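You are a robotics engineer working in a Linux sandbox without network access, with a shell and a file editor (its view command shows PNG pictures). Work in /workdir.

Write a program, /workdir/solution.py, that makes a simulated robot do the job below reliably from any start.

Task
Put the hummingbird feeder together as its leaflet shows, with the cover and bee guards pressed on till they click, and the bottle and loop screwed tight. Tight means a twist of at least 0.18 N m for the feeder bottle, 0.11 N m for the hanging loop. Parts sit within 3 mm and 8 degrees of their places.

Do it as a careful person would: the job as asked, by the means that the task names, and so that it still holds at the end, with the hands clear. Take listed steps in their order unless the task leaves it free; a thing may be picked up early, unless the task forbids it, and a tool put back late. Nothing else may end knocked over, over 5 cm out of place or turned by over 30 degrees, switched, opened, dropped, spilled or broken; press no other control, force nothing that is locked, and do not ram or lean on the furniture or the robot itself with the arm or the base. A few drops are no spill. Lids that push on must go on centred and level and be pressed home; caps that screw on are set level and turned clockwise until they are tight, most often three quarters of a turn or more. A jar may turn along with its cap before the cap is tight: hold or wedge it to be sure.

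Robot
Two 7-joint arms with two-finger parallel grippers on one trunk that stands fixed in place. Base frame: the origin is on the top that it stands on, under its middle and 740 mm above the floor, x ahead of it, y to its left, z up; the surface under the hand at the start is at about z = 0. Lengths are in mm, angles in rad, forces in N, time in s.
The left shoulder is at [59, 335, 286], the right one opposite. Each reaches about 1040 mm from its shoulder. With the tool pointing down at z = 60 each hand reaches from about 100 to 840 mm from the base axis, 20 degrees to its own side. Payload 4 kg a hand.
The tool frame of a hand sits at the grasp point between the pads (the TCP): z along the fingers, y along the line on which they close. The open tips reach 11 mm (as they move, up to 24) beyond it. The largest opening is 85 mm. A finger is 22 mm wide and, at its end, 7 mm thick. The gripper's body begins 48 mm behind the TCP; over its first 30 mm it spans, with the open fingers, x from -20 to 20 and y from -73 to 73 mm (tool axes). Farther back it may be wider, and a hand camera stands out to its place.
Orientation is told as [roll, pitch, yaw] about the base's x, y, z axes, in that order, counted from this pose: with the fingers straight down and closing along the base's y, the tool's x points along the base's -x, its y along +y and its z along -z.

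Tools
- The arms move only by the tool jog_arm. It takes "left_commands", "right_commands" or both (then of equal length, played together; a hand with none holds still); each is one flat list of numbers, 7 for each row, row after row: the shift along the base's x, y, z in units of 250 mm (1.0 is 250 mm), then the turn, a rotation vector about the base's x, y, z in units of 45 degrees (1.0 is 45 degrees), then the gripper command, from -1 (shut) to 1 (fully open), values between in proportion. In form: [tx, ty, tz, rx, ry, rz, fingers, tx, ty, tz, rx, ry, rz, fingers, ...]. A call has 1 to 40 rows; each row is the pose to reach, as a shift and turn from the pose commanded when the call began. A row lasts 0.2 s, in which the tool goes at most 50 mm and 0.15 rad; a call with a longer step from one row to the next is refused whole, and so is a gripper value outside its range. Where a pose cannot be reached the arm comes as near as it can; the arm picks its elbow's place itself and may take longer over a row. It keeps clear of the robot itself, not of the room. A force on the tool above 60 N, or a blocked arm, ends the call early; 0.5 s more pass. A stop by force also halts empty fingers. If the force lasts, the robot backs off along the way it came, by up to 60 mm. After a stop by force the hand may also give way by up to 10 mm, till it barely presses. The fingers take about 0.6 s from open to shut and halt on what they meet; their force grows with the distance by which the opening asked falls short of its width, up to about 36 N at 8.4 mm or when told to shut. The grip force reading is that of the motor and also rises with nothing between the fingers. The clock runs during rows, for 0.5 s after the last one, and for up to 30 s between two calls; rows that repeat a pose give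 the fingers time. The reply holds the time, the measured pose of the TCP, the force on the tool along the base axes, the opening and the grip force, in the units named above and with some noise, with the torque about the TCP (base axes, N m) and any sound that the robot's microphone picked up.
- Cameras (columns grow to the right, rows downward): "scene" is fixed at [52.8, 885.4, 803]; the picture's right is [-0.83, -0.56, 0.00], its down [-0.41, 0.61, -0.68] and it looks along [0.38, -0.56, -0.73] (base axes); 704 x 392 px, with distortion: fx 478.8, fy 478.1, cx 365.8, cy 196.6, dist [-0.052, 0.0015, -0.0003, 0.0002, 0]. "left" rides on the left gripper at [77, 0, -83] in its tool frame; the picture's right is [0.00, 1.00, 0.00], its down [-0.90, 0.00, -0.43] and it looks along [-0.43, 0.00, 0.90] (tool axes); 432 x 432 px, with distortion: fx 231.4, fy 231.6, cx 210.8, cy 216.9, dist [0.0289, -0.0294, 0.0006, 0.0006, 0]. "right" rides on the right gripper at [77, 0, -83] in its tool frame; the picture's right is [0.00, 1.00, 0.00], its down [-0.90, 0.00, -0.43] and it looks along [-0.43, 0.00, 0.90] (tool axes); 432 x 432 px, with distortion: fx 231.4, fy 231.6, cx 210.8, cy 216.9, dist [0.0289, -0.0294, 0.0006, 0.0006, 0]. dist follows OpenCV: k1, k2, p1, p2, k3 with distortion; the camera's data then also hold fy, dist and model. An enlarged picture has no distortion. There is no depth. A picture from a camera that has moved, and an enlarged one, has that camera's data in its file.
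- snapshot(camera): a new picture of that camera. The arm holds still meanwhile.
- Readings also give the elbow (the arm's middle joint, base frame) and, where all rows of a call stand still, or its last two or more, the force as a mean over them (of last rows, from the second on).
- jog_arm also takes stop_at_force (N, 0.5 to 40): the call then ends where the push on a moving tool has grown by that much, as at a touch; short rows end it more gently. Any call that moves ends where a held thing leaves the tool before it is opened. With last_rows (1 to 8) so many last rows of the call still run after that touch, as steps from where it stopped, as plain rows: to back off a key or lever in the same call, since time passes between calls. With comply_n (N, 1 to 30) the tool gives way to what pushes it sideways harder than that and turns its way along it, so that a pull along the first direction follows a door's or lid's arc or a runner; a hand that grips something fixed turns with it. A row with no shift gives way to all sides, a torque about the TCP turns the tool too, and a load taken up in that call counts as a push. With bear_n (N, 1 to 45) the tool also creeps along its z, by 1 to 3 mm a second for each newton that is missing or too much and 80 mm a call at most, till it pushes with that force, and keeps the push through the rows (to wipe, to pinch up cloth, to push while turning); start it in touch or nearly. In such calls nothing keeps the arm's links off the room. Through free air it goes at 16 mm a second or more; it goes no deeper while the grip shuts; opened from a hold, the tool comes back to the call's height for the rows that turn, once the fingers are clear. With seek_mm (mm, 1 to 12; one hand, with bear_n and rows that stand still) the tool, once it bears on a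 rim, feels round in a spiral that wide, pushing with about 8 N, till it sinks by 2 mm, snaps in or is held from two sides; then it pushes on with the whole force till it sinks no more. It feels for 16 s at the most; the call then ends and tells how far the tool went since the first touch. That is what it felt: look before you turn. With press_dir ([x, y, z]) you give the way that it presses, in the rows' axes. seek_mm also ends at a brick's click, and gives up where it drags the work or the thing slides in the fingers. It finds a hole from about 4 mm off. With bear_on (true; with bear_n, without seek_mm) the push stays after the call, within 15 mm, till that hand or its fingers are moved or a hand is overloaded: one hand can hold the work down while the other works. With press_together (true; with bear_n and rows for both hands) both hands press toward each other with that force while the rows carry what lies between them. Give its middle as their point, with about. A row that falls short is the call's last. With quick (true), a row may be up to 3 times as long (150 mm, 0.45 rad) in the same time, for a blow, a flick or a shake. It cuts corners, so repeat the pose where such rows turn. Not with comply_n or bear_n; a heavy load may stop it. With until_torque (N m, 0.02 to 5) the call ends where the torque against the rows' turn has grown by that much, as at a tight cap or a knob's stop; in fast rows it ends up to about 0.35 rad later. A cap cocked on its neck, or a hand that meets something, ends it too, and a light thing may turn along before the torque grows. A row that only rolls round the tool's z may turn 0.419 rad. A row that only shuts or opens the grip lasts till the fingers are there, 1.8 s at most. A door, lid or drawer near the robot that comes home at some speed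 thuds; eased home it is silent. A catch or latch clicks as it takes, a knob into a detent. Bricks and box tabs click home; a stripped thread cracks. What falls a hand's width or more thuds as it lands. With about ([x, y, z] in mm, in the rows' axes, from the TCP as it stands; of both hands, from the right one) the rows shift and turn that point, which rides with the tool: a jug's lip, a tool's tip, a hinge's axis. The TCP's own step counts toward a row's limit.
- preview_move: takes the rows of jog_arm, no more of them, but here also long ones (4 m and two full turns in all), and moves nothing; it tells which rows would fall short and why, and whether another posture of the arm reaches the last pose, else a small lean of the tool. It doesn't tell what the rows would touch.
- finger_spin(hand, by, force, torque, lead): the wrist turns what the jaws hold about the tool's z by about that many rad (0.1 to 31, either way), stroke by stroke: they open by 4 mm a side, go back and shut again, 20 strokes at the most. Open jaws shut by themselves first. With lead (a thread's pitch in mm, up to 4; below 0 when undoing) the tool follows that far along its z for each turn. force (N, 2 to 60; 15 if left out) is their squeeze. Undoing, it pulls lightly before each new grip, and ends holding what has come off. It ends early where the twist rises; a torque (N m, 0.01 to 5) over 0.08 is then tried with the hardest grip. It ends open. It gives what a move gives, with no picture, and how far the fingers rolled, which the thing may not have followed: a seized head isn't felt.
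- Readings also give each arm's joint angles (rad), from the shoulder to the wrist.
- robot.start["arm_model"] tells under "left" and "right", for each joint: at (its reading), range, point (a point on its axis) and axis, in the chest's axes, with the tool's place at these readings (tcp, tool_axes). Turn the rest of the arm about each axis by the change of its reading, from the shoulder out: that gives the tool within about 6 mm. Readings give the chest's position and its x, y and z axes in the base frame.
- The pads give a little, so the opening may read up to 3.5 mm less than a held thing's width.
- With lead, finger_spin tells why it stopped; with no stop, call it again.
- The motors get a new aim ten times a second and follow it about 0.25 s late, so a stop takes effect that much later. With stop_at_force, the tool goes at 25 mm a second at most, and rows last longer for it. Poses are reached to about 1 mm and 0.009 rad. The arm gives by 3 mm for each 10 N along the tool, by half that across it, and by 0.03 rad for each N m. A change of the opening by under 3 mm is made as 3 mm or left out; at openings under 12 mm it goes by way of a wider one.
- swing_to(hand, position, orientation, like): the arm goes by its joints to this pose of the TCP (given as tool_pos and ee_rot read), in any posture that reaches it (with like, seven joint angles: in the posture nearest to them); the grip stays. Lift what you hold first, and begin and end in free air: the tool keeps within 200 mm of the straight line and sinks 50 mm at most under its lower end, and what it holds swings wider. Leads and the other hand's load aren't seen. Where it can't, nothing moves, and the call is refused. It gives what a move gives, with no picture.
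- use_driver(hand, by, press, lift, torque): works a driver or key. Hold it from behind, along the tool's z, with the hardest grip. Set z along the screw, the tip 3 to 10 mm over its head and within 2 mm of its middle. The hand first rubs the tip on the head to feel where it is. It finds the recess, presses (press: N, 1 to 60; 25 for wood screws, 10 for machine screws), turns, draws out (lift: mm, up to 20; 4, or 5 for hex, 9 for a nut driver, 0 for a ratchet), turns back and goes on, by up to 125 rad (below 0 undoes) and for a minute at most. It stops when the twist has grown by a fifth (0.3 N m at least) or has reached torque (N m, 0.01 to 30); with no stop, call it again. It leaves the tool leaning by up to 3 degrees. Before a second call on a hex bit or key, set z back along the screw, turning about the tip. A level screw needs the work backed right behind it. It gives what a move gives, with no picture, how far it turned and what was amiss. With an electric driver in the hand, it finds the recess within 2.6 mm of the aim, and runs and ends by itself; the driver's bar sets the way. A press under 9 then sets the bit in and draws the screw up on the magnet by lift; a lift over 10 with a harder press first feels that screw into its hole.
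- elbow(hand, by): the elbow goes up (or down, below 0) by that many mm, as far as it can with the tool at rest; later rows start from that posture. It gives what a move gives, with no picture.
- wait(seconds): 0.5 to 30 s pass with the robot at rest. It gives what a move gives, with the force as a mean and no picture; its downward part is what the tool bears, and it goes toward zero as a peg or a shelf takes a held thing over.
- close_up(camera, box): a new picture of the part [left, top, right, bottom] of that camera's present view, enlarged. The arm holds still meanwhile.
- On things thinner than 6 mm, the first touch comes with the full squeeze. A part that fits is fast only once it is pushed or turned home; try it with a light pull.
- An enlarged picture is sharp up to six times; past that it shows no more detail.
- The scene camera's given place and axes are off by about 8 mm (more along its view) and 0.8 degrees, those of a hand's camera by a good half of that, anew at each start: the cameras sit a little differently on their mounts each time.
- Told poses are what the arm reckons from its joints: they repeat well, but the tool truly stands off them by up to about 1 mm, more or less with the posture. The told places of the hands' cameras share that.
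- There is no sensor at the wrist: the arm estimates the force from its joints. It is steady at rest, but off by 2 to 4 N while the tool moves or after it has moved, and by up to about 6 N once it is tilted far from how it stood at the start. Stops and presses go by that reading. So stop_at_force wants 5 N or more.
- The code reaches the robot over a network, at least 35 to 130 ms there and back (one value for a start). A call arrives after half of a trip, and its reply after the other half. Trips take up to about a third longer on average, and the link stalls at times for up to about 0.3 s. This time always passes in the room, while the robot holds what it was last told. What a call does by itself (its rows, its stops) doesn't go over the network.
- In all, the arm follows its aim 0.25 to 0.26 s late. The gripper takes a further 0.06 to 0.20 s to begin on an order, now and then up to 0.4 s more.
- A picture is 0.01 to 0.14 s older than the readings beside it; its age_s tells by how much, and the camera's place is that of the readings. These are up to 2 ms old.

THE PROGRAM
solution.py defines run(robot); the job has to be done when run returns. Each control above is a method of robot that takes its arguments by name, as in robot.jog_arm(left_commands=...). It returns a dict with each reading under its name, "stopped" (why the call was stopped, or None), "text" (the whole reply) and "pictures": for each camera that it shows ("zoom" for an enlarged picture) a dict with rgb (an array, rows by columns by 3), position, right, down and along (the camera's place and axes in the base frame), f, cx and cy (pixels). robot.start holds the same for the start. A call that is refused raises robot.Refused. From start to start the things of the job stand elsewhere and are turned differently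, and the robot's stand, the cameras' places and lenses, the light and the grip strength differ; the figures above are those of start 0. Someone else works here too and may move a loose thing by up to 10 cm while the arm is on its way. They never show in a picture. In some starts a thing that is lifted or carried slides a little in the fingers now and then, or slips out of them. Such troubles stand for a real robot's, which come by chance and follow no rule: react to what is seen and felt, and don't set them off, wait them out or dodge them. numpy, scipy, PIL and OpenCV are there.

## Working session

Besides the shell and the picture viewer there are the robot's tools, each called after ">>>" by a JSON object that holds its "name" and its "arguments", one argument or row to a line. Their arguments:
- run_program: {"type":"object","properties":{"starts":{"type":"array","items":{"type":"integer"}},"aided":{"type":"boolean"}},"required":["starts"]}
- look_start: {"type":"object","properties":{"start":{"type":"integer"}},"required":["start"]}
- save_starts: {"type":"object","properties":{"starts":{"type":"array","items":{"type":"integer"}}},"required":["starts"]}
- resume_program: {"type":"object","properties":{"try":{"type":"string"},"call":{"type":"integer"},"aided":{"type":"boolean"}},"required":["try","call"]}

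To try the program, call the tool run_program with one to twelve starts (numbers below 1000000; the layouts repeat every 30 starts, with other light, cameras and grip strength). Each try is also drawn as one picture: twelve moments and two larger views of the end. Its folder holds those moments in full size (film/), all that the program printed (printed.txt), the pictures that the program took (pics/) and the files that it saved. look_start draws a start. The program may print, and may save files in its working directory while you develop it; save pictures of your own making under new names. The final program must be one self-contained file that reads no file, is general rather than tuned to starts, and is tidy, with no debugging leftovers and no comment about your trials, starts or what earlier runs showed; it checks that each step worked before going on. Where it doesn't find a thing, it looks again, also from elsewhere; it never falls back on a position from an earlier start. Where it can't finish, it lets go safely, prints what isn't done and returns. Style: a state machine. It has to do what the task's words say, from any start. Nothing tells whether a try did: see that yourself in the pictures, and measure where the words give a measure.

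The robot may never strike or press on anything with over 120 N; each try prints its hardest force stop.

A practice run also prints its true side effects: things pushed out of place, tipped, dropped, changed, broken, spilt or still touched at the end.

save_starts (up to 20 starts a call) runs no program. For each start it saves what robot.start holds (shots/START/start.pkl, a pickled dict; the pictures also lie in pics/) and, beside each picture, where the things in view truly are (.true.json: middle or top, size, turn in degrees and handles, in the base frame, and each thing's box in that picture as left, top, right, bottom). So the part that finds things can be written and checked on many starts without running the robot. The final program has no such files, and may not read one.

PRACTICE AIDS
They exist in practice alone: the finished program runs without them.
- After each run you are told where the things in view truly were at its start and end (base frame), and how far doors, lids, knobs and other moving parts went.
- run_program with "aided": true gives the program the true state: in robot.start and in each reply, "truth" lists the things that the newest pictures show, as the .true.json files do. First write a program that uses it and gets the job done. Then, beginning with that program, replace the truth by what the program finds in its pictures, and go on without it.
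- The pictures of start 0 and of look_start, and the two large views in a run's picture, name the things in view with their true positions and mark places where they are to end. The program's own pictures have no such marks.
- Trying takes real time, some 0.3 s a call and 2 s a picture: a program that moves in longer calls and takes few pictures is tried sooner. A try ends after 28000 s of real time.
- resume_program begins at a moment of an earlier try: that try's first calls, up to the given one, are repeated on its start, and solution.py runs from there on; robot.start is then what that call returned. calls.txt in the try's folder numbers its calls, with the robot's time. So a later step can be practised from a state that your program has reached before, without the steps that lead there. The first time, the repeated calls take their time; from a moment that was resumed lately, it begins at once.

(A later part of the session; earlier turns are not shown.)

```bash
cd /workdir; ls; wc -l src/*; cat src/a_head.py src/b_arm.py
```

```text
__pycache__
dev
pics
runs
shots
solution.py
src
start0
  114 src/a_head.py
  224 src/b_arm.py
  101 src/c_view.py
  180 src/d_parts.py
  172 src/e_overview.py
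  176 src/f_fit.py
  152 src/g_bench.py
  231 src/h_hand.py
  149 src/i_eye.py
  418 src/j_job.py
 1917 total
"""Puts the hummingbird feeder together in the order of its leaflet.

The left hand does the work, guided by its own camera. The right hand holds the feeder
against turning while the bottle and the loop are tightened, and measures their twist.
Lengths are in mm, angles in rad, forces in N.
"""
import heapq
import itertools
import math
from dataclasses import dataclass
from enum import Enum, auto

import cv2
import numpy as np
from scipy import ndimage, optimize
from scipy.spatial.transform import Rotation

PI, TAU = math.pi, math.tau
UP = np.array([0.0, 0.0, 1.0])


class Trouble(Exception):
    """A step did not work as planned; it may be tried again."""


class Lost(Trouble):
    """A part is not where it was last seen."""


class Blocked(Trouble):
    """The map shows no way for the hand."""


# --------------------------------------------------------------------------- geometry

def wrap(angle, period=TAU):
    return (angle + period / 2) % period - period / 2


def norm(v):
    return float(np.linalg.norm(v))


def heading(angle):
    return np.array([math.cos(angle), math.sin(angle), 0.0])


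def turn_z(a):
    c, s = math.cos(a), math.sin(a)
    return np.array([[c, -s, 0], [s, c, 0], [0, 0, 1.0]])


def turn_y(a):
    c, s = math.cos(a), math.sin(a)
    return np.array([[c, 0, s], [0, 1.0, 0], [-s, 0, c]])


def rotation(vector):
    return Rotation.from_rotvec(vector).as_matrix()


def rotation_vector(matrix):
    return Rotation.from_matrix(matrix).as_rotvec()


def circle(radius, z, count=72):
    a = np.arange(count) * TAU / count
    return np.c_[radius * np.cos(a), radius * np.sin(a), np.full(count, float(z))]


@dataclass
class Frame:
    """A place and three axes (the columns of R)."""
    p: np.ndarray
    R: np.ndarray

    def __matmul__(self, other):
        return Frame(self.p + self.R @ other.p, self.R @ other.R)

    def inverse(self):
        return Frame(-self.R.T @ self.p, self.R.T)

    def apply(self, points):
        return self.p + np.asarray(points, float) @ self.R.T

    def moved(self, shift):
        return Frame(self.p + shift, self.R)

    def back(self, distance):
        return self.moved(-distance * self.R[:, 2])

    @property
    def yaw(self):
        return math.atan2(-self.R[0, 1], self.R[1, 1])

    @property
    def lean(self):
        """For a tool: how far it is tipped about its closing line; above 0 its camera goes up."""
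        z = turn_z(-self.yaw) @ self.R[:, 2]
        return math.atan2(-z[0], -z[2])


ORIGIN = Frame(np.zeros(3), np.eye(3))
FINGERS_DOWN = np.diag([-1.0, 1.0, -1.0])


def tool_pose(p, yaw, lean=0.0):
    return Frame(np.array(p, float), turn_z(yaw) @ turn_y(lean) @ FINGERS_DOWN)


def upright(p, yaw=0.0):
    return Frame(np.array(p, float), turn_z(yaw))


# --------------------------------------------------------------------------- the arm

UPPER_ARM, FOREARM, WRIST_TO_TCP = 421.0, 314.0, 310.0
FULL_OPENING = 85.0
ROW_SHIFT, ROW_TURN, MAX_ROWS = 45.0, 0.14, 40
CAMERA_MOUNT = Frame(np.array([76.9, 0.0, -82.7]),
                     np.array([[0.0, -0.9028, -0.4300], [1.0, 0.0, 0.0], [0.0, -0.4300, 0.9028]]))


def tip_reach(gap):
    """How far the fingertips stand beyond the TCP at this opening."""
    return math.sqrt(57.14 ** 2 - (gap / 2 - 4.9) ** 2) - 32.65


def hand_balls(gap):
    """Balls (x, y, z, radius) in the tool frame that cover the hand."""
    tip, half = tip_reach(gap), gap / 2
    balls = [(0, 0, -70, 23), (-46, 0, -92, 20), (82, 0, -94, 21), (55, 0, -110, 12),
             (55, -28, -140, 22), (55, 28, -140, 22)]
    balls += [(0, 0, -z, 43 if z < 220 else 52) for z in range(112, 330, 35)]
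    for side in (-1, 1):
        balls += [(x, side * (half + 4), tip - 4, 4) for x in (-7, 0, 7)]
        balls += [(x, side * (half + 5), tip - z, 6) for x in (-5.5, 5.5) for z in (12, 22, 31)]
        balls += [(0, side * (half + 15), tip - 46, 17), (0, side * (0.6 * half + 32), tip / 2 - 58, 19),
                  (0, side * (0.2 * half + 46), -76, 19), (0, side * (0.5 * half + 10), tip / 2 - 52, 18)]
    return np.array(balls, float)


def hand_pieces(gap):
    """Convex pieces in the tool frame that cover what the hand's camera sees of the hand."""
    tip, half = tip_reach(gap), gap / 2

    def block(*levels):
        return np.array([(x, y, z) for wide, inner, outer, z in levels for x in (-wide, wide) for y in (inner, outer)])

    finger = [block((12, half - 0.5, half + 8.5, tip + 1), (12, half - 0.5, half + 11, tip - 38)),
              block((15, half - 1, half + 20, tip - 34), (21, 0.3 * half - 3, 0.4 * half + 58, -62))]
    return [piece * [1, side, 1] for piece in finger for side in (-1, 1)] + [block((22, -45, 45, -47), (40, -45, 45, -75))]


def line(start, goal, step=ROW_SHIFT, turn_step=ROW_TURN):
    """Poses on the straight way from start (left out) to goal."""
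    shift, turn = goal.p - start.p, rotation_vector(goal.R @ start.R.T)
    n = max(1, math.ceil(max(norm(shift) / step, norm(turn) / turn_step)))
    return [Frame(start.p + shift * k / n, rotation(turn * k / n) @ start.R) for k in range(1, n + 1)]


def told_camera(picture):
    return Frame(np.array(picture["position"], float), np.c_[picture["right"], picture["down"], picture["along"]])


class Link:
    """The robot, its latest readings and the number of clicks heard so far."""

    def __init__(self, robot):
        self.robot, self.reply, self.clicks = robot, robot.start, 0

    def act(self, control, **arguments):
        self.reply = getattr(self.robot, control)(**arguments)
        self.clicks += any(text.startswith("heard") and ("snap" in text or "click" in text)
                           for text in self.reply["text"].splitlines())


class Arm:
    """One arm: readings, rows of motion and what it can reach."""

    def __init__(self, link, side):
        start = link.robot.start
        self.link, self.side, self.asked = link, side, FULL_OPENING
        joints = start["arm_model"][side]["point"]
        self.shoulder = np.array([*joints[0][:2], joints[1][2]]) + start["chest position"]
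        self.offsets, self.offset = [], np.zeros(3)
        self.aim = self.pose

    def read(self, name):
        return self.link.reply[f"{self.side}_{name}"]

    @property
    def pose(self):
        turn = Rotation.from_euler("xyz", self.read("ee_rot")).as_matrix()
        return Frame(self.offset + self.read("tool_pos"), turn @ FINGERS_DOWN)

    @property
    def gap(self):
        return self.read("finger_gap")

    def picture(self, box=None):
        """A picture from this hand's camera. Its told place also shows the offset of the pose readings."""
        robot = self.link.robot
        picture = (robot.close_up(camera=self.side, box=box)["pictures"]["zoom"] if box
                   else robot.snapshot(camera=self.side)["pictures"][self.side])
        self.offsets.append((told_camera(picture) @ CAMERA_MOUNT.inverse()).p - self.read("tool_pos"))
        change = np.median(self.offsets, 0) - self.offset
        self.offset, self.aim = self.offset + change, self.aim.moved(change)
        return picture

    def rows(self, path):
        grip = min(1.0, max(-1.0, 2 * self.asked / FULL_OPENING - 1))
        flat, last = [], np.zeros(3)
        for pose in path:
            turn = rotation_vector(pose.R @ self.aim.R.T)
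            last = turn * (1 - TAU / norm(turn)) if norm(turn - last) > PI else turn
            flat += [*((pose.p - self.aim.p) / 250), *(last / (PI / 4)), grip]
        return {f"{self.side}_commands": [float(v) for v in flat]}

    def reckon(self, goal):
        """Rows count from the commanded pose. Small misses are mostly scatter; large ones show where it lies."""
        pose = self.pose
        shift, turn = pose.p - goal.p, rotation_vector(pose.R @ goal.R.T)
        self.aim = Frame(goal.p + shift * np.where(np.abs(shift) > 0.9, 1.0, 0.25),
                         rotation(turn * np.where(np.abs(turn) > 0.009, 1.0, 0.25)) @ goal.R)
        return norm(shift)

    def follow(self, path, **options):
        """Runs the poses as rows; tells why the robot stopped early, or None."""
        for first in range(0, len(path), MAX_ROWS):
            part = path[first:first + MAX_ROWS]
            self.link.act("jog_arm", **self.rows(part), **options)
            miss = self.reckon(part[-1])
            if self.link.reply["stopped"] or miss > 25:
                return self.link.reply["stopped"] or "fell short"
        return None

    def go(self, goal):
        return self.follow(line(self.aim, goal) + [goal])

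    def feel(self, goal, force=7.0, step=3.0):
        """Goes slowly toward the goal; tells whether it was stopped on the way."""
        return self.follow(line(self.aim, goal, step), stop_at_force=force) is not None

    def rise(self, by):
        return self.go(self.aim.moved(UP * by))

    def fingers(self, gap):
        self.asked = gap
        self.follow([self.aim] * 3)
        return self.gap

    def reaches(self, path):
        """Asks the robot whether it can follow the path."""
        stride = math.ceil(len(path) / MAX_ROWS)
        return "short" not in self.link.robot.preview_move(**self.rows(path[::-1][::stride][::-1]))["text"]

    def raise_elbow(self):
        """Turns the elbow back up when it has drifted to a side."""
        wrist = self.pose.back(WRIST_TO_TCP).p - self.shoulder
        side = np.cross(UP, wrist)
        if abs((self.read("elbow") - self.shoulder) @ side) > 130 * norm(side):
            self.link.act("elbow", hand=self.side, by=300)
            self.reckon(self.aim)

    def climb(self, z, distance):
        """Goes up to that height, and there to that distance from the shoulder with the fingers straight down."""
        start = self.polar_now()
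        self.follow(self.arc([start, np.r_[start[:2], max(start[2], min(z, start[2] + 120)), start[3:]],
                              np.array([min(start[0], distance), start[1], z, start[3], 0.0])]))

    def unflip(self):
        """Steep leans can leave the wrist flipped over, which costs it its roll. Swings it back, high in the air."""
        joints = self.read("joint angles")
        if joints[5] < 0 and abs(joints[4]) > PI / 2:
            self.climb(420, 400)
            bearing = self.polar_now()[1]
            goal = self.from_polar([380, bearing, 420, -PI, 0])
            self.link.act("swing_to", hand=self.side, position=[float(v) for v in goal.p - self.offset],
                          orientation=[0.0, 0.0, goal.yaw], like=[-bearing, 0.3, 0.0, 1.1, 0.0, 1.7, 0.0])
            self.reckon(goal)

    def polar(self, pose):
        """Distance and bearing from the shoulder, height, yaw against that bearing, lean."""
        x, y, _ = pose.p - self.shoulder
        bearing = math.atan2(y, x)
        return np.array([math.hypot(x, y), bearing, pose.p[2], (pose.yaw - bearing) % TAU - TAU, pose.lean])

    def polar_now(self):
        """The present polar pose, its yaw on the side of the wrist's dead zone that the wrist is on."""
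        now, roll = self.polar(self.aim), self.read("joint angles")[6] * np.sign(self.shoulder[1])
        if roll < -1.0 and now[3] < -1.5 * PI:
            now[3] += TAU
        if roll > 1.0 and now[3] > -0.5 * PI:
            now[3] -= TAU
        return now

    def from_polar(self, polar):
        distance, bearing, z, twist, lean = polar
        x, y, _ = self.shoulder + distance * heading(bearing)
        return tool_pose([x, y, z], bearing + twist, lean)

    def arc(self, corners, step=ROW_SHIFT):
        """A path round the shoulder through polar poses, with a halt at each."""
        path = []
        for a, b in zip(corners, corners[1:]):
            d = np.abs(b - a)
            length = math.hypot(d[0], d[1] * max(a[0], b[0]), d[2])
            turn = math.hypot(b[1] + b[3] - a[1] - a[3], d[4])
            if length > 0.5 or turn > 0.005:
                n = math.ceil(max(length / step, turn / ROW_TURN))
                path += [self.from_polar(a + (b - a) * k / n) for k in [*range(1, n + 1), n]]
        return path or [self.from_polar(corners[-1])]

    def strain(self, pose):
        """0 for an easy pose, more toward the joints' ends, infinite out of reach."""
        wrist = pose.back(WRIST_TO_TCP).p - self.shoulder
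        span = norm(wrist)
        if not 252 < span < 722:
            return math.inf
        bearing = math.atan2(wrist[1], wrist[0])
        rise = math.asin(wrist[2] / span) + math.acos(
            (UPPER_ARM ** 2 + span ** 2 - FOREARM ** 2) / (2 * UPPER_ARM * span))
        forearm = (wrist - UPPER_ARM * (math.cos(rise) * heading(bearing) + math.sin(rise) * UP)) / FOREARM
        bend = math.acos(min(1.0, forearm @ pose.R[:, 2]))
        side = heading(bearing + PI / 2)
        hinge = np.cross(forearm, pose.R[:, 2]) + 0.1 * side
        hinge /= norm(hinge)
        swing = math.acos(np.clip(hinge @ side, -1, 1))
        roll = math.acos(np.clip(-hinge @ pose.R[:, 1], -1, 1))
        twist = abs(self.polar(pose)[3] + PI)
        if bend > 1.95:
            return math.inf
        over = [(285 - span) / 40, (span - 680) / 40, (bend - 1.6) / 0.3, (swing - 1.3) / 0.8,
                (roll - 2.4) / 0.5, (twist - 2.4) / 0.6]
        return sum(max(0.0, v) ** 2 for v in over)
```

```bash
cd /workdir; cat src/d_parts.py src/h_hand.py
```

```text
# --------------------------------------------------------------------------- the parts

PORT_CIRCLE = 41.0


def lathe(*profile, at=(0, 0, 0), count=48):
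    """The corners of a turned piece, from pairs of radius and height."""
    return np.vstack([circle(radius, z, count) for radius, z in profile]) + at


def spun(cue, points, count, first=0.0):
    return [(cue, points @ turn_z(first + k * TAU / count).T) for k in range(count)]


def hoop(cue, radius, thickness, count):
    section = circle(thickness, 0, 10)[:, [0, 2, 1]] + [radius, 0, 0]
    return spun(cue, np.vstack([section, section @ turn_z(TAU / count).T]), count)


def bar(inner, outer, low, high):
    return np.array([(x, y, z) for x in (inner, outer) for y in (-1.9, 1.9) for z in (low, high)])


# Each shape is a list of convex pieces with the cue that shows their edges (None: it only hides what is behind).
SHAPES = {
    "basin": [("red", lathe((45, 0), (54.4, 12), (54.9, 23.2), (54.3, 24), count=72))],
    "cover": [("red", lathe((58.5, 0), (58.9, 10.8), count=72)), ("red", lathe((20, 11), (20, 32))),
              ("hole", lathe((16, 33)))]
    + [piece for post in spun("red", lathe((3.7, 17), (3.7, 23), at=(PORT_CIRCLE, 0, 0), count=16), 4)
       for piece in (post, ("hole", lathe((1.4, 24), at=[*post[1].mean(0)[:2], 0], count=16)))],
    "perch ring": [(cue, points + [0, 0, 2.6]) for cue, points in hoop("green", 71.9, 2.4, 32)]
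    + spun("green", bar(22, 64, 16, 20), 4, PI / 4) + spun(None, bar(62, 74, 4, 19), 4, PI / 4)
    + [("green", lathe((24.2, 14), (24.2, 24)))],
    "flower": spun(None, lathe((8.3, 0), (8.3, 9), at=(6.8, 0, 0)), 5)
    + spun("white", lathe((8.3, 10), at=(6.8, 0, 0)), 5) + [("hole", lathe((4.55, 7)))],
    "bee guard": [("yellow", lathe((7.4, 0), (7.4, 11), (5.4, 14))), ("hole", lathe((2, 14)))],
    "bottle": [("red", lathe((24.2, 0), (24.2, 16.8))), (None, lathe((22, 17), (28.5, 30), (28.5, 96), (22, 106))),
               ("rich", lathe((22.8, 106.5), (22.8, 110), (21.5, 111))), ("pale", lathe((4, 111.5), (4, 133.5))),
               ("pale", lathe((4, 133.5), (4, 144.2), (3.1, 145)))],
    "ant moat": [("blue", lathe((23.8, 0), (26.9, 21.3), (26, 22.2))), ("hole", lathe((4.5, 22)))],
    "hanging loop": [("black", lathe((9.9, 0), (9.9, 16.4)))]
    + [(cue, points[:, [2, 0, 1]] + [0, 0, 27.9]) for cue, points in hoop("black", 11, 2.9, 16)],
}


@dataclass(frozen=True)
class Kind:
    """A sort of part. Its own frame has z along its axis and the origin in the middle of its foot."""
    name: str
    count: int
    bulk: tuple            # discs (radius, from z, to z) that cover it
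    seat: float            # the height of its foot in the finished feeder
    width: float           # where the fingers take it
    wall: tuple            # the heights between which they take it; their tips go down to the lower
    opening: float
    period: float = 0.0    # the turn after which it looks the same; 0 for a round part
    rests: tuple = ()      # how it may lie on its side: its roll, the rise of its axis and the height of its middle

    @property
    def radius(self):
        return max(radius for radius, _, _ in self.bulk)

    @property
    def height(self):
        return self.bulk[-1][2]

    @property
    def gaps(self):
        """The least and most that the opening may read in a good hold."""
        return max(self.width - 4, 1.5), self.width + 3.5

    @property
    def shape(self):
        return SHAPES[self.name]


BASIN = Kind("basin", 1, ((55, 0, 24),), 0, 4.5, (13, 24), 24)
COVER = Kind("cover", 1, ((59, 0, 11), (45, 11, 24), (20, 24, 33)), 17, 39, (17, 33), 54, PI / 2)
PERCH = Kind("perch ring", 1, ((74.5, 0, 24),), 14, 48.5, (17, 24), 62, PI / 2)
FLOWER = Kind("flower", 4, ((15, 0, 10),), 28, 30, (2, 7), 44, TAU / 5)
GUARD = Kind("bee guard", 4, ((7.5, 0, 14),), 35, 15, (5.5, 11), 31, rests=((0, 0.085, 7.2),))
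BOTTLE = Kind("bottle", 1, ((28, 0, 111), (4, 111, 145)), 38, 56, (90, 106), 76, rests=((0, 0, 28),))
MOAT = Kind("ant moat", 1, ((27, 0, 22),), 149, 53.5, (7, 21), 70)
LOOP = Kind("hanging loop", 1, ((10, 0, 17), (14, 17, 42)), 171, 20, (6.5, 16), 38, PI,
            rests=((0, 0, 10), (0.7, -0.07, 9.8), (-0.7, -0.07, 9.8), (0, -0.28, 8.3)))
KINDS = (BASIN, COVER, PERCH, FLOWER, GUARD, BOTTLE, MOAT, LOOP)


@dataclass(frozen=True)
class Fitting:
    """How a kind of part goes on. The heights are those of its foot over the table."""
    rim: float       # it rests this high if it misses
    caught: float    # below this it has gone in
    goal: float      # the hand takes it this far
    hop: float       # the step of the search for its place
    aside: float     # how far the hand stands aside to see past it
    pitch: float = 0.0
    torque: float = 0.0    # the twist to tighten it with, in N m, well above the least that is asked


FITTINGS = {
    COVER: Fitting(24, 21, 17, 1.5, 85),
    PERCH: Fitting(36, 30, 20, 1.5, 0),
    FLOWER: Fitting(41, 36, 32.5, 0.9, 28),
    GUARD: Fitting(41, 38.5, 35, 0.9, 28),
    BOTTLE: Fitting(50, 48.2, 44, 1.2, 60, pitch=4, torque=0.33),
    MOAT: Fitting(183, 152, 148, 0.9, 45),
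    LOOP: Fitting(183, 179.5, 175, 0.8, 30, pitch=2, torque=0.24),
}


def lying(kind, middle, bearing, rest=None):
    """The frame of a part on its side, its top toward the bearing."""
    roll, rise, z = rest or kind.rests[0]
    axes = turn_z(bearing) @ turn_y(PI / 2 - rise) @ turn_z(roll)
    return Frame(np.array([middle[0], middle[1], z]) - axes[:, 2] * kind.height / 2, axes)


@dataclass(eq=False)
class Part:
    kind: Kind
    frame: Frame
    troubles: int = 0

    @property
    def middle(self):
        return self.frame.apply([0, 0, self.kind.height / 2])

    @property
    def stands(self):
        return self.frame.R[2, 2] > 0.7

    @property
    def upside_down(self):
        return self.frame.R[2, 2] < -0.7

    @property
    def bearing(self):
        """Where the top of a lying part points."""
        return math.atan2(self.frame.R[1, 2], self.frame.R[0, 2])

    @property
    def opening(self):
        return self.kind.opening + 6 * (not self.stands)

    def balls(self):
        """Balls (x, y, z, radius) in its own frame that cover it."""
        balls = []
        for radius, low, high in self.kind.bulk:
            size = min(radius, (high - low) / 2)
            for z in np.linspace(low + size, high - size, math.ceil((high - low) / size) - 1):
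                ring = circle(radius - size, z, 1 if radius == size else math.ceil(4 * (radius - size) / size) + 4)
                balls += [(*c, size) for c in ring]
        return np.array(balls)

    def columns(self):
        """Upright columns (x, y, radius, top) that cover it where it is."""
        if self.stands:
            return np.array([(*self.frame.p[:2], r, self.frame.p[2] + top) for r, _, top in self.kind.bulk])
        balls = self.balls()
        centres = self.frame.apply(balls[:, :3])
        return np.c_[centres[:, :2], balls[:, 3], centres[:, 2] + balls[:, 3]]


def clearance(poses, balls, columns):
    """For each pose, the least distance between balls that ride on the tool and upright columns."""
    places = np.array([pose.apply(balls[:, :3]) for pose in poses])
    least = np.full(len(poses), 60.0)
    for k, centres in enumerate(places):
        low, high = centres[:, :2].min(0) - 105, centres[:, :2].max(0) + 105
        near = columns[np.all((columns[:, :2] + columns[:, 2:3] > low)
                              & (columns[:, :2] - columns[:, 2:3] < high), 1)]
        if len(near):
            aside = np.hypot(centres[:, :1] - near[:, 0], centres[:, 1:2] - near[:, 1]) - near[:, 2]
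            above = centres[:, 2:] - near[:, 3]
            apart = np.hypot(np.maximum(aside, 0), np.maximum(above, 0)) - balls[:, 3:]
            least[k] = min(least[k], apart.min())
    return least




# --------------------------------------------------------------------------- planning moves

YAWS = np.arange(24) * TAU / 24
LEANS = np.radians([0, 10, -10, 18, -18, 26, -26, 34, -34, 42, -42])
PAD = 11.0             # half the width of a finger
LEVEL_KINDS = (FLOWER, GUARD, MOAT)    # go on only with the fingers straight down
DETOUR = 4.0           # the cost of a grasp after which a part has to be laid down and taken anew
GIVE = 0.3             # how far the arm gives along the tool for each newton
FIRST_TWIST, LAST_TWIST = -0.6, -5.6   # the tool's yaw against its bearing at the ends of a screwing stroke


@dataclass
class Option:
    """One way to do a thing: the hand travels to near, and works at pose."""
    cost: float
    near: Frame
    pose: Frame
    detail: object = None


def alike(a, b, distance, angle):
    return norm(a.p - b.p) < distance and np.trace(a.R.T @ b.R) > 1 + 2 * math.cos(angle)


def headroom(pose, balls):
    """How far the bulky balls stay above the table."""
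    return (pose.apply(balls[:, :3])[:, 2] - balls[:, 3] + 8 * (balls[:, 3] < 7)).min()


def grip_pose(point, width, yaw, lean, past):
    """The tool pose with the lower corner of the tips at the height of the point, and that far past it."""
    pose, side = tool_pose([0, 0, 0], yaw, lean), math.copysign(1, lean)
    return pose.moved(point + side * past * heading(yaw) - pose.R @ [-side * PAD, 0, tip_reach(width)])


def can_stand(hold):
    """Whether a part that sits like this in the tool's frame can be stood on the table."""
    standing = hold.inverse()
    return standing.R[2, 2] < 0.01 and headroom(standing, hand_balls(FULL_OPENING)) > 10


def standing_grasps(part):
    kind, frame = part.kind, part.frame
    first = {COVER: PI / 4, PERCH: 0.0, LOOP: PI / 2}.get(kind)
    yaws = YAWS if first is None else frame.yaw + first + np.arange(0, TAU - 0.1, kind.period)
    for yaw, lean in itertools.product(yaws, LEANS[-2:] if part.upside_down else LEANS):
        sin, cos, (low, high) = abs(math.sin(lean)), math.cos(lean), kind.wall
        tips_z = max(1.7, low - 10 * sin) if kind in LEVEL_KINDS else low
        past = min(PAD * cos, (high - tips_z) / 2 * (cos / (sin + 1e-9) - sin / cos))
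        cost = 2 * sin + 2 * (lean != 0 and kind not in (BASIN, COVER, PERCH))
        for aside in (-53.5, 53.5) if kind is BASIN else (0,):
            point = part.middle + UP * (tips_z - kind.height / 2) + aside * heading(yaw + PI / 2)
            yield cost, grip_pose(point, kind.width, yaw, lean, past), kind.gaps


def lying_grasps(part):
    """Grasps that lean toward the part's top let it be stood up; the others serve to lay it elsewhere."""
    kind = part.kind
    for side, lean in itertools.product((1, -1), np.radians(np.arange(-40, 60, 7.5) + 2.5)):
        yaw, sin, cos = part.bearing + (side < 0) * PI, abs(math.sin(lean)), math.cos(lean)
        if kind is BOTTLE:
            gaps, best = kind.gaps, 0.55
            pose = tool_pose(part.frame.apply([0, 0, 74]), yaw, side * lean)
        elif kind is LOOP:    # by its ring, which may lie rolled
            gaps, best = (17, 31.5), 0.8
            point = part.frame.apply([0, 0, 27.9]) * [1, 1, 0] + 2 * UP
            pose = grip_pose(point, 28, yaw, side * lean, 8 * (cos - sin) / (cos + sin))
        else:
            gaps, best = kind.gaps, 0.8
            point = part.frame.apply([0, 0, 4.5]) * [1, 1, 0] + 1.7 * UP
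            past = 2 * PAD * cos - 7 if lean > 0.45 else min(PAD * cos, 5.5 * cos / (sin + 1e-9))
            pose = grip_pose(point, kind.width, yaw, side * lean, past)
        yield (2 * abs(lean - best) if can_stand(pose.inverse() @ part.frame) else DETOUR + abs(lean)), pose, gaps


def grasps(part):
    """Options to take a part, each with the openings that then show a good hold."""
    back = 50 + max(part.kind.radius, 0 if part.stands else part.kind.height / 2 - 10)
    return [Option(cost, pose.back(back), pose, gaps)
            for cost, pose, gaps in (standing_grasps if part.stands or part.upside_down else lying_grasps)(part)]


def lookouts(part):
    """Options to look down at a part, for when no way to take it is clear."""
    poses = [tool_pose(part.middle + UP * (part.kind.height / 2 + 75), yaw, lean) for yaw in YAWS[::3] for lean in LEANS[:5]]
    return [Option(3 * DETOUR + abs(pose.lean), pose, pose) for pose in poses]


class Hand(Arm):
    """An arm that finds its way among the things on the bench, and the part that it holds."""

    def __init__(self, link, side, bench):
        super().__init__(link, side)
        self.bench, self.held, self.hold, self.width = bench, None, ORIGIN, 0.0

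    @property
    def load(self):
        """Where the held part is."""
        return self.pose @ self.hold

    def ranked(self, options, gap, columns):
        """The options that are within reach and clear of the columns as (cost, option), the easiest first."""
        balls, twist = hand_balls(gap), self.polar_now()[3]
        heap = [(option.cost + 0.05 * abs(self.polar(option.pose)[3] - twist), k, False) for k, option in enumerate(options)]
        heapq.heapify(heap)
        while heap:
            cost, k, judged = heapq.heappop(heap)
            option = options[k]
            if judged:
                yield cost, option
                continue
            cost += max(self.strain(option.near), self.strain(option.pose))
            if cost < math.inf and headroom(option.pose, balls) > 8:
                room = clearance([option.pose] + line(option.pose, option.near, 20), balls, columns).min()
                if room > 1.5:
                    heapq.heappush(heap, (cost + (max(0, 14 - room) / 8) ** 2, k, True))

    def least_cost(self, options, gap, columns):
        return next(self.ranked(options, gap, columns), [math.inf])[0]

    def route(self, goal, gap, columns):
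        """The lowest clear way to a pose: up, round the shoulder and down. None if there is none."""
        balls, margin, floor = hand_balls(gap), 10, 65
        if self.held:
            own = self.held.balls()
            balls = np.vstack([balls, np.c_[self.hold.apply(own[:, :3]), own[:, 3]]])
            margin, floor = (24 if self.held.kind is BASIN else 10), 36
        start, end = self.polar_now(), self.polar(goal)
        lowest = max(start[2], end[2])
        for z, detour in itertools.product(np.arange(lowest, max(lowest, 430) + 1, 15), (None, 380)):
            corners = [np.r_[polar[:2], z, polar[3:]] for polar in (start, end)]
            if detour:
                corners[1:1] = [np.r_[detour, polar[1:]] for polar in corners]
            level = [self.from_polar(corners[0])] + self.arc(corners, 14)
            if (min(headroom(pose, balls) for pose in level) > floor and clearance(level, balls, columns).min() > margin
                    and max(map(self.strain, level[1::3] + level[-1:])) < math.inf):
                return self.arc([start, *corners, end])
        return None

    def reach(self, options, gap, clear_of=None, avoid=np.empty((0, 4))):
        """Travels to the easiest option and returns it. At the work itself, only clear_of counts."""
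        self.unflip()
        columns, failed = np.vstack([self.bench.columns(self.held), avoid]), []
        for _, option in self.ranked(options, gap, columns if clear_of is None else clear_of):
            if len(failed) == 12:
                break
            if any(alike(option.pose, pose, 30, 0.1) for pose in failed):
                continue
            path = self.route(option.near, gap, columns)
            if path and self.reaches(path + line(option.near, option.pose)):
                self.asked = 0 if self.held else gap
                why = self.follow(path)
                self.check_hold()
                if why:
                    raise Trouble(f"the {self.side} hand did not get through: {why}")
                self.raise_elbow()
                return option
            failed.append(option.pose)
        raise Blocked(f"the {self.side} hand finds no clear pose within reach")

    def travel(self, pose, gap=FULL_OPENING, **options):
        return self.reach([Option(0, pose, pose)], gap, **options)

    def check_hold(self):
        if self.held and self.gap < 0.7 * self.width - 1:
            part, self.held = self.held, None
            raise Lost(f"the {part.kind.name} has slipped out of the fingers")

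    def close_at(self, pose, gaps, name):
        """Feels its way to the pose and shuts the fingers, to an opening between the two gaps."""
        opening = self.asked
        self.go(pose.back(42))
        if self.feel(pose, 8) and norm(self.pose.p - pose.p) > 2.5:
            self.go(pose.back(50))
            raise Trouble(f"the fingers met something on their way to the {name}")
        self.width = self.fingers(0)
        if not gaps[0] < self.width < gaps[1]:
            self.fingers(opening)
            self.go(pose.back(50))
            raise Trouble(f"the fingers did not get a good hold of the {name}")

    def grip(self, part, pose, gaps):
        """Takes the part; the closing fingers draw it to their middle."""
        self.close_at(pose, gaps, part.kind.name)
        self.held, self.hold = part, self.pose.inverse() @ part.frame
        self.hold.p[1] = (pose.inverse() @ part.frame).p[1]

    def ease(self):
        """Takes the push off what the tool bears on."""
        self.rise(GIVE * max(0.0, self.read("force")[2]))

    def let_go(self, gap, rise):
        self.ease()
        self.held = None
        self.fingers(gap)
        self.rise(rise)

    def bear(self, push):
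        self.follow([self.aim] * 5, bear_n=push)

    def roll(self, angle, **options):
        """Turns about the upright through the TCP, clockwise below 0, and then stands still."""
        count = math.ceil(abs(angle) / 0.3)
        turns = [angle * k / count for k in range(1, count + 1)] + [angle] * 2
        why = self.follow([Frame(self.aim.p, turn_z(a) @ self.aim.R) for a in turns], **options)
        self.check_hold()
        if why:
            raise Trouble(f"the {self.side} hand could not turn: {why}")

    @property
    def stroke(self):
        """How far the wrist may still turn clockwise."""
        return self.polar_now()[3] - LAST_TWIST

    def regrip(self, angle):
        """Opens, turns back by the angle and takes the held part again."""
        part, kind = self.held, self.held.kind
        part.frame, self.held = self.load, None
        pose = grip_pose(part.frame.p + UP * kind.wall[0], kind.width, self.aim.yaw, 0, PAD)
        self.ease()
        self.fingers(kind.opening)
        self.go(pose.back(7))
        self.roll(angle)
        self.go(Frame(pose.p, turn_z(angle) @ pose.R))
        self.width = self.fingers(0)
        if not kind.gaps[0] < self.width < kind.gaps[1]:
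            raise Trouble(f"the fingers did not get a good hold of the {kind.name}")
        self.held, self.hold = part, self.pose.inverse() @ part.frame
        self.hold.p[1] = 0
```

```bash
cd /workdir; cat src/j_job.py
```

```text
# --------------------------------------------------------------------------- the job

PARKING_WAY = [tool_pose([450, -350, 430], -0.8), tool_pose([250, -650, 430], -1.6)]
NECK_GAP, NECK_TOP = 29.0, 50.0    # at this opening the fingertips stand on the rim of the cover's neck
MOST_TROUBLES, MOST_ROUNDS = 20, 70


class State(Enum):
    START = auto()
    SURVEY = auto()
    CALIBRATE = auto()
    CHOOSE = auto()
    CLEAR_WAY = auto()
    FETCH = auto()
    LAY_BASIN = auto()
    MOUNT = auto()
    PRESS = auto()
    SCREW = auto()
    TIGHTEN = auto()
    CONFIRM = auto()
    RECOVER = auto()
    FINISH = auto()
    DONE = auto()


def hops(step):
    """Level shifts to try: none at first, then rings round that."""
    rings = [circle(k * step, 0, 6 * k) @ turn_z(0.5 * k) for k in (1, 2)]
    return np.vstack([np.zeros(3), *rings])


def brace_pose(guard, bearing):
    """The tool pose that takes a mounted bee guard from outside, over the rim of its flower."""
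    pose = tool_pose([0, 0, 0], bearing, math.radians(60))
    return pose.moved(guard + UP * 5.5 - pose.R @ [-10, 0, tip_reach(GUARD.width)])


class Job:
    """The state machine. Each state is a method that returns the next state."""

    def __init__(self, robot):
        self.link, self.bench = Link(robot), Bench()
        self.feeder = self.bench.feeder
        self.hand, self.helper = Hand(self.link, "left", self.bench), Hand(self.link, "right", self.bench)
        self.eye = Eye(self.hand)
        self.part = None           # the loose part that is being worked on
        self.owed = None           # the state that the part last put on still has to go through
        self.brace = None          # the helper's way back while it holds the feeder
        self.pictures, self.surveys, self.calibrated = [], 0, False
        self.clicks, self.rounds, self.troubles, self.lost = 0, 0, [], False

    def run(self):
        state = State.START
        while state is not State.DONE:
            try:
                state = getattr(self, state.name.lower())()
            except (Trouble, self.link.robot.Refused) as trouble:
                print(f"{state.name.lower()}: {trouble}")
                self.troubles.append(trouble)
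                if state is State.FINISH:
                    break
                state = State.RECOVER if len(self.troubles) < MOST_TROUBLES else State.FINISH
        print("not done: " + ", ".join(self.undone()) if self.undone() else "the feeder is put together")

    def undone(self):
        missing = [kind.name for kind in KINDS if self.feeder.count(kind) < kind.count]
        return missing + ([f"{self.owed.name.lower()} the {self.feeder.places[-1][0].name}"] if self.owed else [])

    # ---- states

    def start(self):
        """The helper goes out of the way and out of the pictures."""
        helper = self.helper
        way = [helper.aim, helper.aim.moved(UP * (PARKING_WAY[0].p[2] - helper.aim.p[2])), *PARKING_WAY]
        helper.follow([pose for a, b in zip(way, way[1:]) for pose in line(a, b)])
        helper.picture()
        return State.SURVEY

    def survey(self):
        self.pictures = self.eye.sweep(0.08 * wrap(self.surveys, 3))
        self.surveys += 1
        self.eye.study(self.pictures)
        self.lost = False
        if not self.feeder.places:
            self.bench.site = None
        return State.CHOOSE if self.calibrated else State.CALIBRATE

    def calibrate(self):
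        def awkward(guard):
            room = distances([guard.frame.p], self.bench.columns()[self.bench.columns()[:, 3] > 45])[0]
            return abs(self.hand.polar(guard.frame)[0] - 400) + 2 * max(0, 130 - room)

        for guard in sorted(self.bench.loose(GUARD), key=awkward):
            if self.eye.calibrate(guard):
                self.calibrated = True
                self.eye.study(self.pictures)
                return State.CHOOSE
        raise Lost("the camera could not be checked on a bee guard")

    def choose(self):
        """Picks what to do next, in the leaflet's order."""
        bench, self.rounds = self.bench, self.rounds + 1
        kind = next((kind for kind in KINDS if self.feeder.count(kind) < kind.count), None)
        if self.owed:
            return self.owed
        if kind is None or self.rounds > MOST_ROUNDS:
            return State.FINISH
        if not bench.loose(kind):
            raise Lost(f"no {kind.name} is in sight")
        if bench.site is None:
            bench.choose_site(self.hand.shoulder, self.helper.shoulder)

        def handiest(parts):
            return min(parts, key=lambda part: (part.troubles, norm(part.frame.p - bench.site)))

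        self.part = handiest(bench.loose(kind))
        if bench.in_the_way(self.part):
            self.part = handiest(bench.in_the_way(self.part))
            return State.CLEAR_WAY
        return State.FETCH

    def clear_way(self):
        self.take(self.part)
        self.put_aside(stand=self.part.stands)
        return State.CHOOSE

    def fetch(self):
        """Takes the part. One that is not held as it has to go on is stood on the table and taken anew."""
        part, hand = self.part, self.hand
        self.take(part)
        if part.kind is BASIN:
            return State.LAY_BASIN
        if part.stands and (part.kind in (COVER, PERCH) or abs(hand.pose.lean) < 0.05):
            return State.MOUNT
        self.put_aside(stand=can_stand(hand.hold) or part.stands)
        return State.CHOOSE

    def lay_basin(self):
        self.put_down([(0, upright(self.bench.site, yaw)) for yaw in YAWS])
        self.bench.parts.remove(self.part)
        self.feeder.frame = self.part.frame
        self.feeder.places.append((BASIN, ORIGIN))
        self.owed = State.CONFIRM
        return self.owed

    def mount(self):
        """Looks at the feeder past the held part, then feels the part into its place."""
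        hand, feeder, kind = self.hand, self.feeder, self.part.kind
        for _ in range(3):
            option = hand.reach(self.mountings(), kind.opening, self.bench.columns(self.part, feeder=False))
            before = feeder.frame
            self.eye.locate_rod() if kind in (MOAT, LOOP) else self.eye.locate_feeder()
            if alike(before, feeder.frame, 10, 0.15):
                break
        place, turn = option.detail
        self.clicks = self.link.clicks
        self.insert(feeder.frame @ place @ upright([0, 0, 0], turn))
        if kind is COVER:
            feeder.frame = upright(hand.load.p * [1, 1, 0], hand.load.yaw)
        self.bench.parts.remove(self.part)
        feeder.places.append((kind, place))
        self.owed = State.SCREW if FITTINGS[kind].pitch else State.PRESS if kind in (COVER, GUARD) else State.CONFIRM
        if kind not in (GUARD, BOTTLE, LOOP):
            hand.let_go(hand.width + 7, 50)
        return self.owed

    def press(self):
        """Presses the cover or a guard till it clicks: in the grip if it is still held, else with the fingertips."""
        hand, (kind, place) = self.hand, self.feeder.places[-1]
        gap, top = (NECK_GAP, NECK_TOP) if kind is COVER else (0, GUARD.seat + GUARD.height)
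        if not hand.held:
            option = self.hover(place, top + tip_reach(gap), gap)
            self.eye.locate_feeder()
            pose = tool_pose([*(self.feeder.frame @ place).p[:2], option.pose.p[2]], option.pose.yaw)
            hand.go(pose.back(14))
            hand.feel(pose.back(-2))
        for push in (22, 34, 45, 45):
            if self.link.clicks == self.clicks:
                hand.bear(push)
        hand.let_go(kind.opening if hand.held else gap, 50)
        if self.link.clicks == self.clicks:
            raise Trouble(f"the {kind.name} has not clicked")
        print(f"the {kind.name} has clicked")
        self.owed = State.CONFIRM
        return self.owed

    def screw(self):
        """Runs the thread down, the feeder standing free, till the part sinks no more."""
        hand, kind = self.hand, self.feeder.places[-1][0]
        per_rad = FITTINGS[kind].pitch / TAU
        self.hold_top()
        self.feeder.turn_known = False
        for strokes in range(1, 12):
            if hand.stroke < 1:
                self.wind_back()
            hand.bear(8)
            height = hand.load.p[2]
            rest = (height - kind.seat + 0.25 * strokes) / per_rad
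            angle = min(hand.stroke, max(0.3, rest))
            hand.roll(-angle, bear_n=8)
            stuck = height - hand.load.p[2] < 0.3 * angle * per_rad
            if angle > rest - 0.3 or stuck and height < kind.seat + 3:
                break
        if hand.load.p[2] > kind.seat + 3:
            raise Trouble(f"the {kind.name} does not go down its thread")
        self.owed = State.TIGHTEN
        return self.owed

    def tighten(self):
        """Turns the part in small steps; the helper holds the feeder at a guard and feels the twist."""
        hand, kind = self.hand, self.feeder.places[-1][0]
        self.hold_top()
        clockwise = heading(self.hold_feeder() - PI / 2)

        def turn(angle, **options):
            hand.roll(angle, **options)
            return clockwise @ self.helper.read("mean force") * PORT_CIRCLE / 1000

        twists, wanted = [turn(0, bear_n=15)], FITTINGS[kind].torque
        while twists[-1] - min(twists[-16:]) < wanted and twists[-1] - min(twists) < wanted + 0.12:
            if hand.stroke < 0.15:
                raise Trouble(f"the {kind.name} is not tight yet")
            twists.append(turn(-0.065 if twists[-1] > min(twists[-16:]) + 0.04 else -0.11, bear_n=15))
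        twist = twists[-1] - min(twists[-16:])
        hand.ease()
        for _ in range(5):
            if turn(0.07) < twists[-1] - 0.7 * twist:
                break
        print(f"the {kind.name} is tight at {twist:.2f} N m")
        self.owed, self.feeder.turn_known = State.CONFIRM, False
        hand.let_go(kind.opening, 70)
        self.free_feeder()
        return self.owed

    def confirm(self):
        """Looks whether the part last put on sits at its place."""
        feeder, (kind, place) = self.feeder, self.feeder.places[-1]
        self.hover(place, kind.seat + kind.height + 25, max(self.hand.gap, 40))
        photo = self.eye.locate_feeder()
        self.owed = None
        if kind in (PERCH, FLOWER, MOAT) and not self.eye.sees_in_place(photo, kind, place):
            feeder.places.pop()
            raise Lost(f"the {kind.name} is not at its place")
        self.bench.site = feeder.frame.p
        print(f"the {kind.name} is in place")
        return State.CHOOSE

    def recover(self):
        """Makes safe; looks anew if a part is lost, or if even the sure things on the map bar the way."""
        trouble = self.troubles[-1]
        self.lost |= isinstance(trouble, Lost) or isinstance(trouble, Blocked) and not self.bench.forget_specks()
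        if self.part:
            self.part.troubles += 1
        self.make_safe()
        return State.SURVEY if self.lost else State.CHOOSE

    def finish(self):
        self.make_safe()
        self.hand.rise(max(0.0, 320 - self.hand.pose.p[2]))
        return State.DONE

    # ---- what the states are made of

    def make_safe(self):
        """Lets go of the feeder, and lays down a loose part that is still held."""
        hand = self.hand
        if hand.held in self.bench.parts:
            try:
                self.put_aside(stand=hand.held.stands)
            except Blocked:
                self.put_down([(0, hand.held.frame)])
        elif hand.held or hand.asked == 0:
            hand.let_go(hand.gap + 14, 70)
        self.free_feeder()

    def take(self, part):
        """Looks at the part from near by till the plan stands, then grips it."""
        hand, chosen = self.hand, None
        columns = self.bench.columns(part, feeder=part in self.bench.parts)
        for _ in range(5):
            options = grasps(part) + ([] if chosen else lookouts(part))
            for option in options if chosen else []:
                option.cost += 2 * (not alike(option.pose, chosen.pose, 30, 0.2))
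            option = hand.reach(options, part.opening, columns)
            if chosen and alike(option.pose, chosen.pose, 12, 0.2):
                return hand.grip(part, option.pose, option.detail)
            chosen = option
            self.eye.locate(part)
        raise Trouble(f"no steady plan to take the {part.kind.name}")

    def put_down(self, frames):
        """Sets the held part on the table in the easiest of these frames (cost, frame)."""
        hand, part = self.hand, self.hand.held
        poses = [(cost, frame @ hand.hold.inverse(), frame) for cost, frame in frames]
        gap = part.opening
        option = hand.reach([Option(cost, pose.moved(UP * 50), pose.moved(UP * 3), frame)
                             for cost, pose, frame in poses], gap)
        hand.go(option.pose.moved(UP * 19))
        hand.feel(option.pose.moved(-UP * 7), 6, 2)
        hand.check_hold()
        part.frame = Frame(np.r_[hand.load.p[:2], option.detail.p[2]], option.detail.R)
        hand.let_go(gap, 45)

    def put_aside(self, stand):
        """Sets the held part on a free spot: upright, or lying so that it can be stood up from there."""
        hand, part, kind = self.hand, self.hand.held, self.hand.held.kind
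        spots = self.bench.free_spots(hand.shoulder, part, kind.radius if stand else kind.height / 2)
        if stand:
            return self.put_down([(cost, upright(point, yaw)) for cost, point in spots for yaw in YAWS[::2]])
        (x, y, _), columns, frames = hand.hold.R[2], self.bench.columns(part), []
        for (cost, point), bearing in itertools.product(spots[::5], YAWS[::2]):
            laid = Part(kind, lying(kind, point, bearing, (-math.atan2(y, x), *kind.rests[0][1:])))
            direct = [option for option in grasps(laid) if option.cost < DETOUR]
            frames.append((cost + min(DETOUR, hand.least_cost(direct, laid.opening, columns)), laid.frame))
        return self.put_down(frames)

    def mountings(self):
        """Options to put the held part on, each with its place on the feeder and its turn there."""
        hand, feeder, kind = self.hand, self.feeder, self.part.kind
        fitting, tool, options = FITTINGS[kind], hand.hold.inverse(), []
        above = max(part.columns()[:, 3].max() for part in feeder.parts()) + (45 if kind is COVER else 16) - kind.seat
        for place in feeder.open_places(kind):
            if kind is PERCH:
                turns = np.arange(4) * PI / 2
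            elif kind.count > 1:
                turns = math.atan2(place.p[1], place.p[0]) - tool.yaw + np.array([0, PI])
            else:
                turns = YAWS
            for turn in turns:
                pose = feeder.frame @ place @ upright([0, 0, 0], turn) @ tool
                near = pose.moved(UP * above + fitting.aside * heading(pose.yaw))
                cost = abs(hand.polar(pose)[3] - FIRST_TWIST + 0.2) if fitting.pitch else 0
                options.append(Option(cost, near, pose, (place, turn)))
        return options

    def insert(self, seat):
        """Lowers the held part toward its seat; where it lands on a rim, tries again a little to each side."""
        hand, kind = self.hand, self.part.kind
        fitting = FITTINGS[kind]

        def pose(height, shift):
            return seat.moved(UP * (height - kind.seat) + shift) @ hand.hold.inverse()

        way = [pose(hand.load.p[2], 0)] * 2
        for shift in hops(fitting.hop):
            way = line(hand.aim, way[0]) + line(way[0], pose(fitting.rim + 4, shift))
            hand.follow(way + way[-1:])
            hand.feel(pose(fitting.goal, shift), 6, 1.5)
            hand.check_hold()
            if hand.load.p[2] < fitting.caught:
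                return
            way = [Frame(np.r_[hand.aim.p[:2], hand.pose.p[2] + 3], hand.aim.R)]
        hand.rise(25)
        raise Trouble(f"the {kind.name} does not go into its place")

    def hover(self, place, height, gap):
        """Goes with the fingers straight down over a place on the feeder, from where the TCP can sink to the height."""
        point = np.r_[(self.feeder.frame @ place).p[:2], height]
        poses = [tool_pose(point, yaw) for yaw in [self.hand.aim.yaw, *YAWS]]
        options = [Option(0.5 * abs(wrap(pose.yaw - poses[0].yaw)), pose.back(35), pose) for pose in poses]
        return self.hand.reach(options, gap, self.bench.columns(feeder=False))

    def hold_top(self):
        """Takes the bottle or loop on the feeder again, if the hand has let go of it."""
        if not self.hand.held:
            self.take(self.feeder.parts()[-1])

    def wind_back(self):
        """Takes the part anew with the wrist turned back; the loop's ring allows only half turns."""
        angle, period = FIRST_TWIST - self.hand.polar_now()[3], self.hand.held.kind.period
        angle = angle // period * period if period else angle
        if angle > 0.3:
            self.hand.regrip(angle)

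    def hold_feeder(self):
        """The helper takes a bee guard, which is first turned its way; tells the guard's bearing."""
        hand, helper, feeder = self.hand, self.helper, self.feeder
        columns, spins = self.bench.columns(feeder=False), np.arange(12) * PI / 24
        for attempt in range(6):
            if hand.stroke < 2.8:
                self.wind_back()
            feeder.frame, feeder.turn_known = upright(hand.load.p * [1, 1, 0], feeder.frame.yaw), False
            self.eye.locate_feeder()
            costs = [helper.least_cost(self.braces(spin), 26, columns) + 0.7 * (spin > 0) + 0.2 * spin for spin in spins]
            spin = spins[np.argmin(costs)]
            if spin == 0 or attempt > 2:
                try:
                    option = helper.reach(self.braces(0), 26, columns, [[*feeder.frame.p[:2], 100, 700]])
                except Trouble:
                    spin = spin or 0.3
                else:
                    self.brace = option.near
                    helper.close_at(option.pose, GUARD.gaps, GUARD.name)
                    return option.detail
            hand.roll(-spin, bear_n=8)
        raise Trouble("the right hand cannot get at the feeder")

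    def braces(self, spin):
        """The helper's options to take a guard once the feeder has turned clockwise by spin."""
        frame, options = self.feeder.frame, []
        for bearing in frame.yaw - spin + np.arange(4) * PI / 2:
            pose = brace_pose(frame.p + PORT_CIRCLE * heading(bearing) + UP * GUARD.seat, bearing)
            crowding = max(0.0, -math.cos(bearing - self.hand.polar(frame)[1]))
            options.append(Option(3 * crowding, pose.back(110), pose, bearing))
        return options

    def free_feeder(self):
        if self.brace:
            self.helper.fingers(26)
            self.helper.go(self.brace)
            self.brace = None
            self.helper.travel(PARKING_WAY[-1])


def run(robot):
    Job(robot).run()
```

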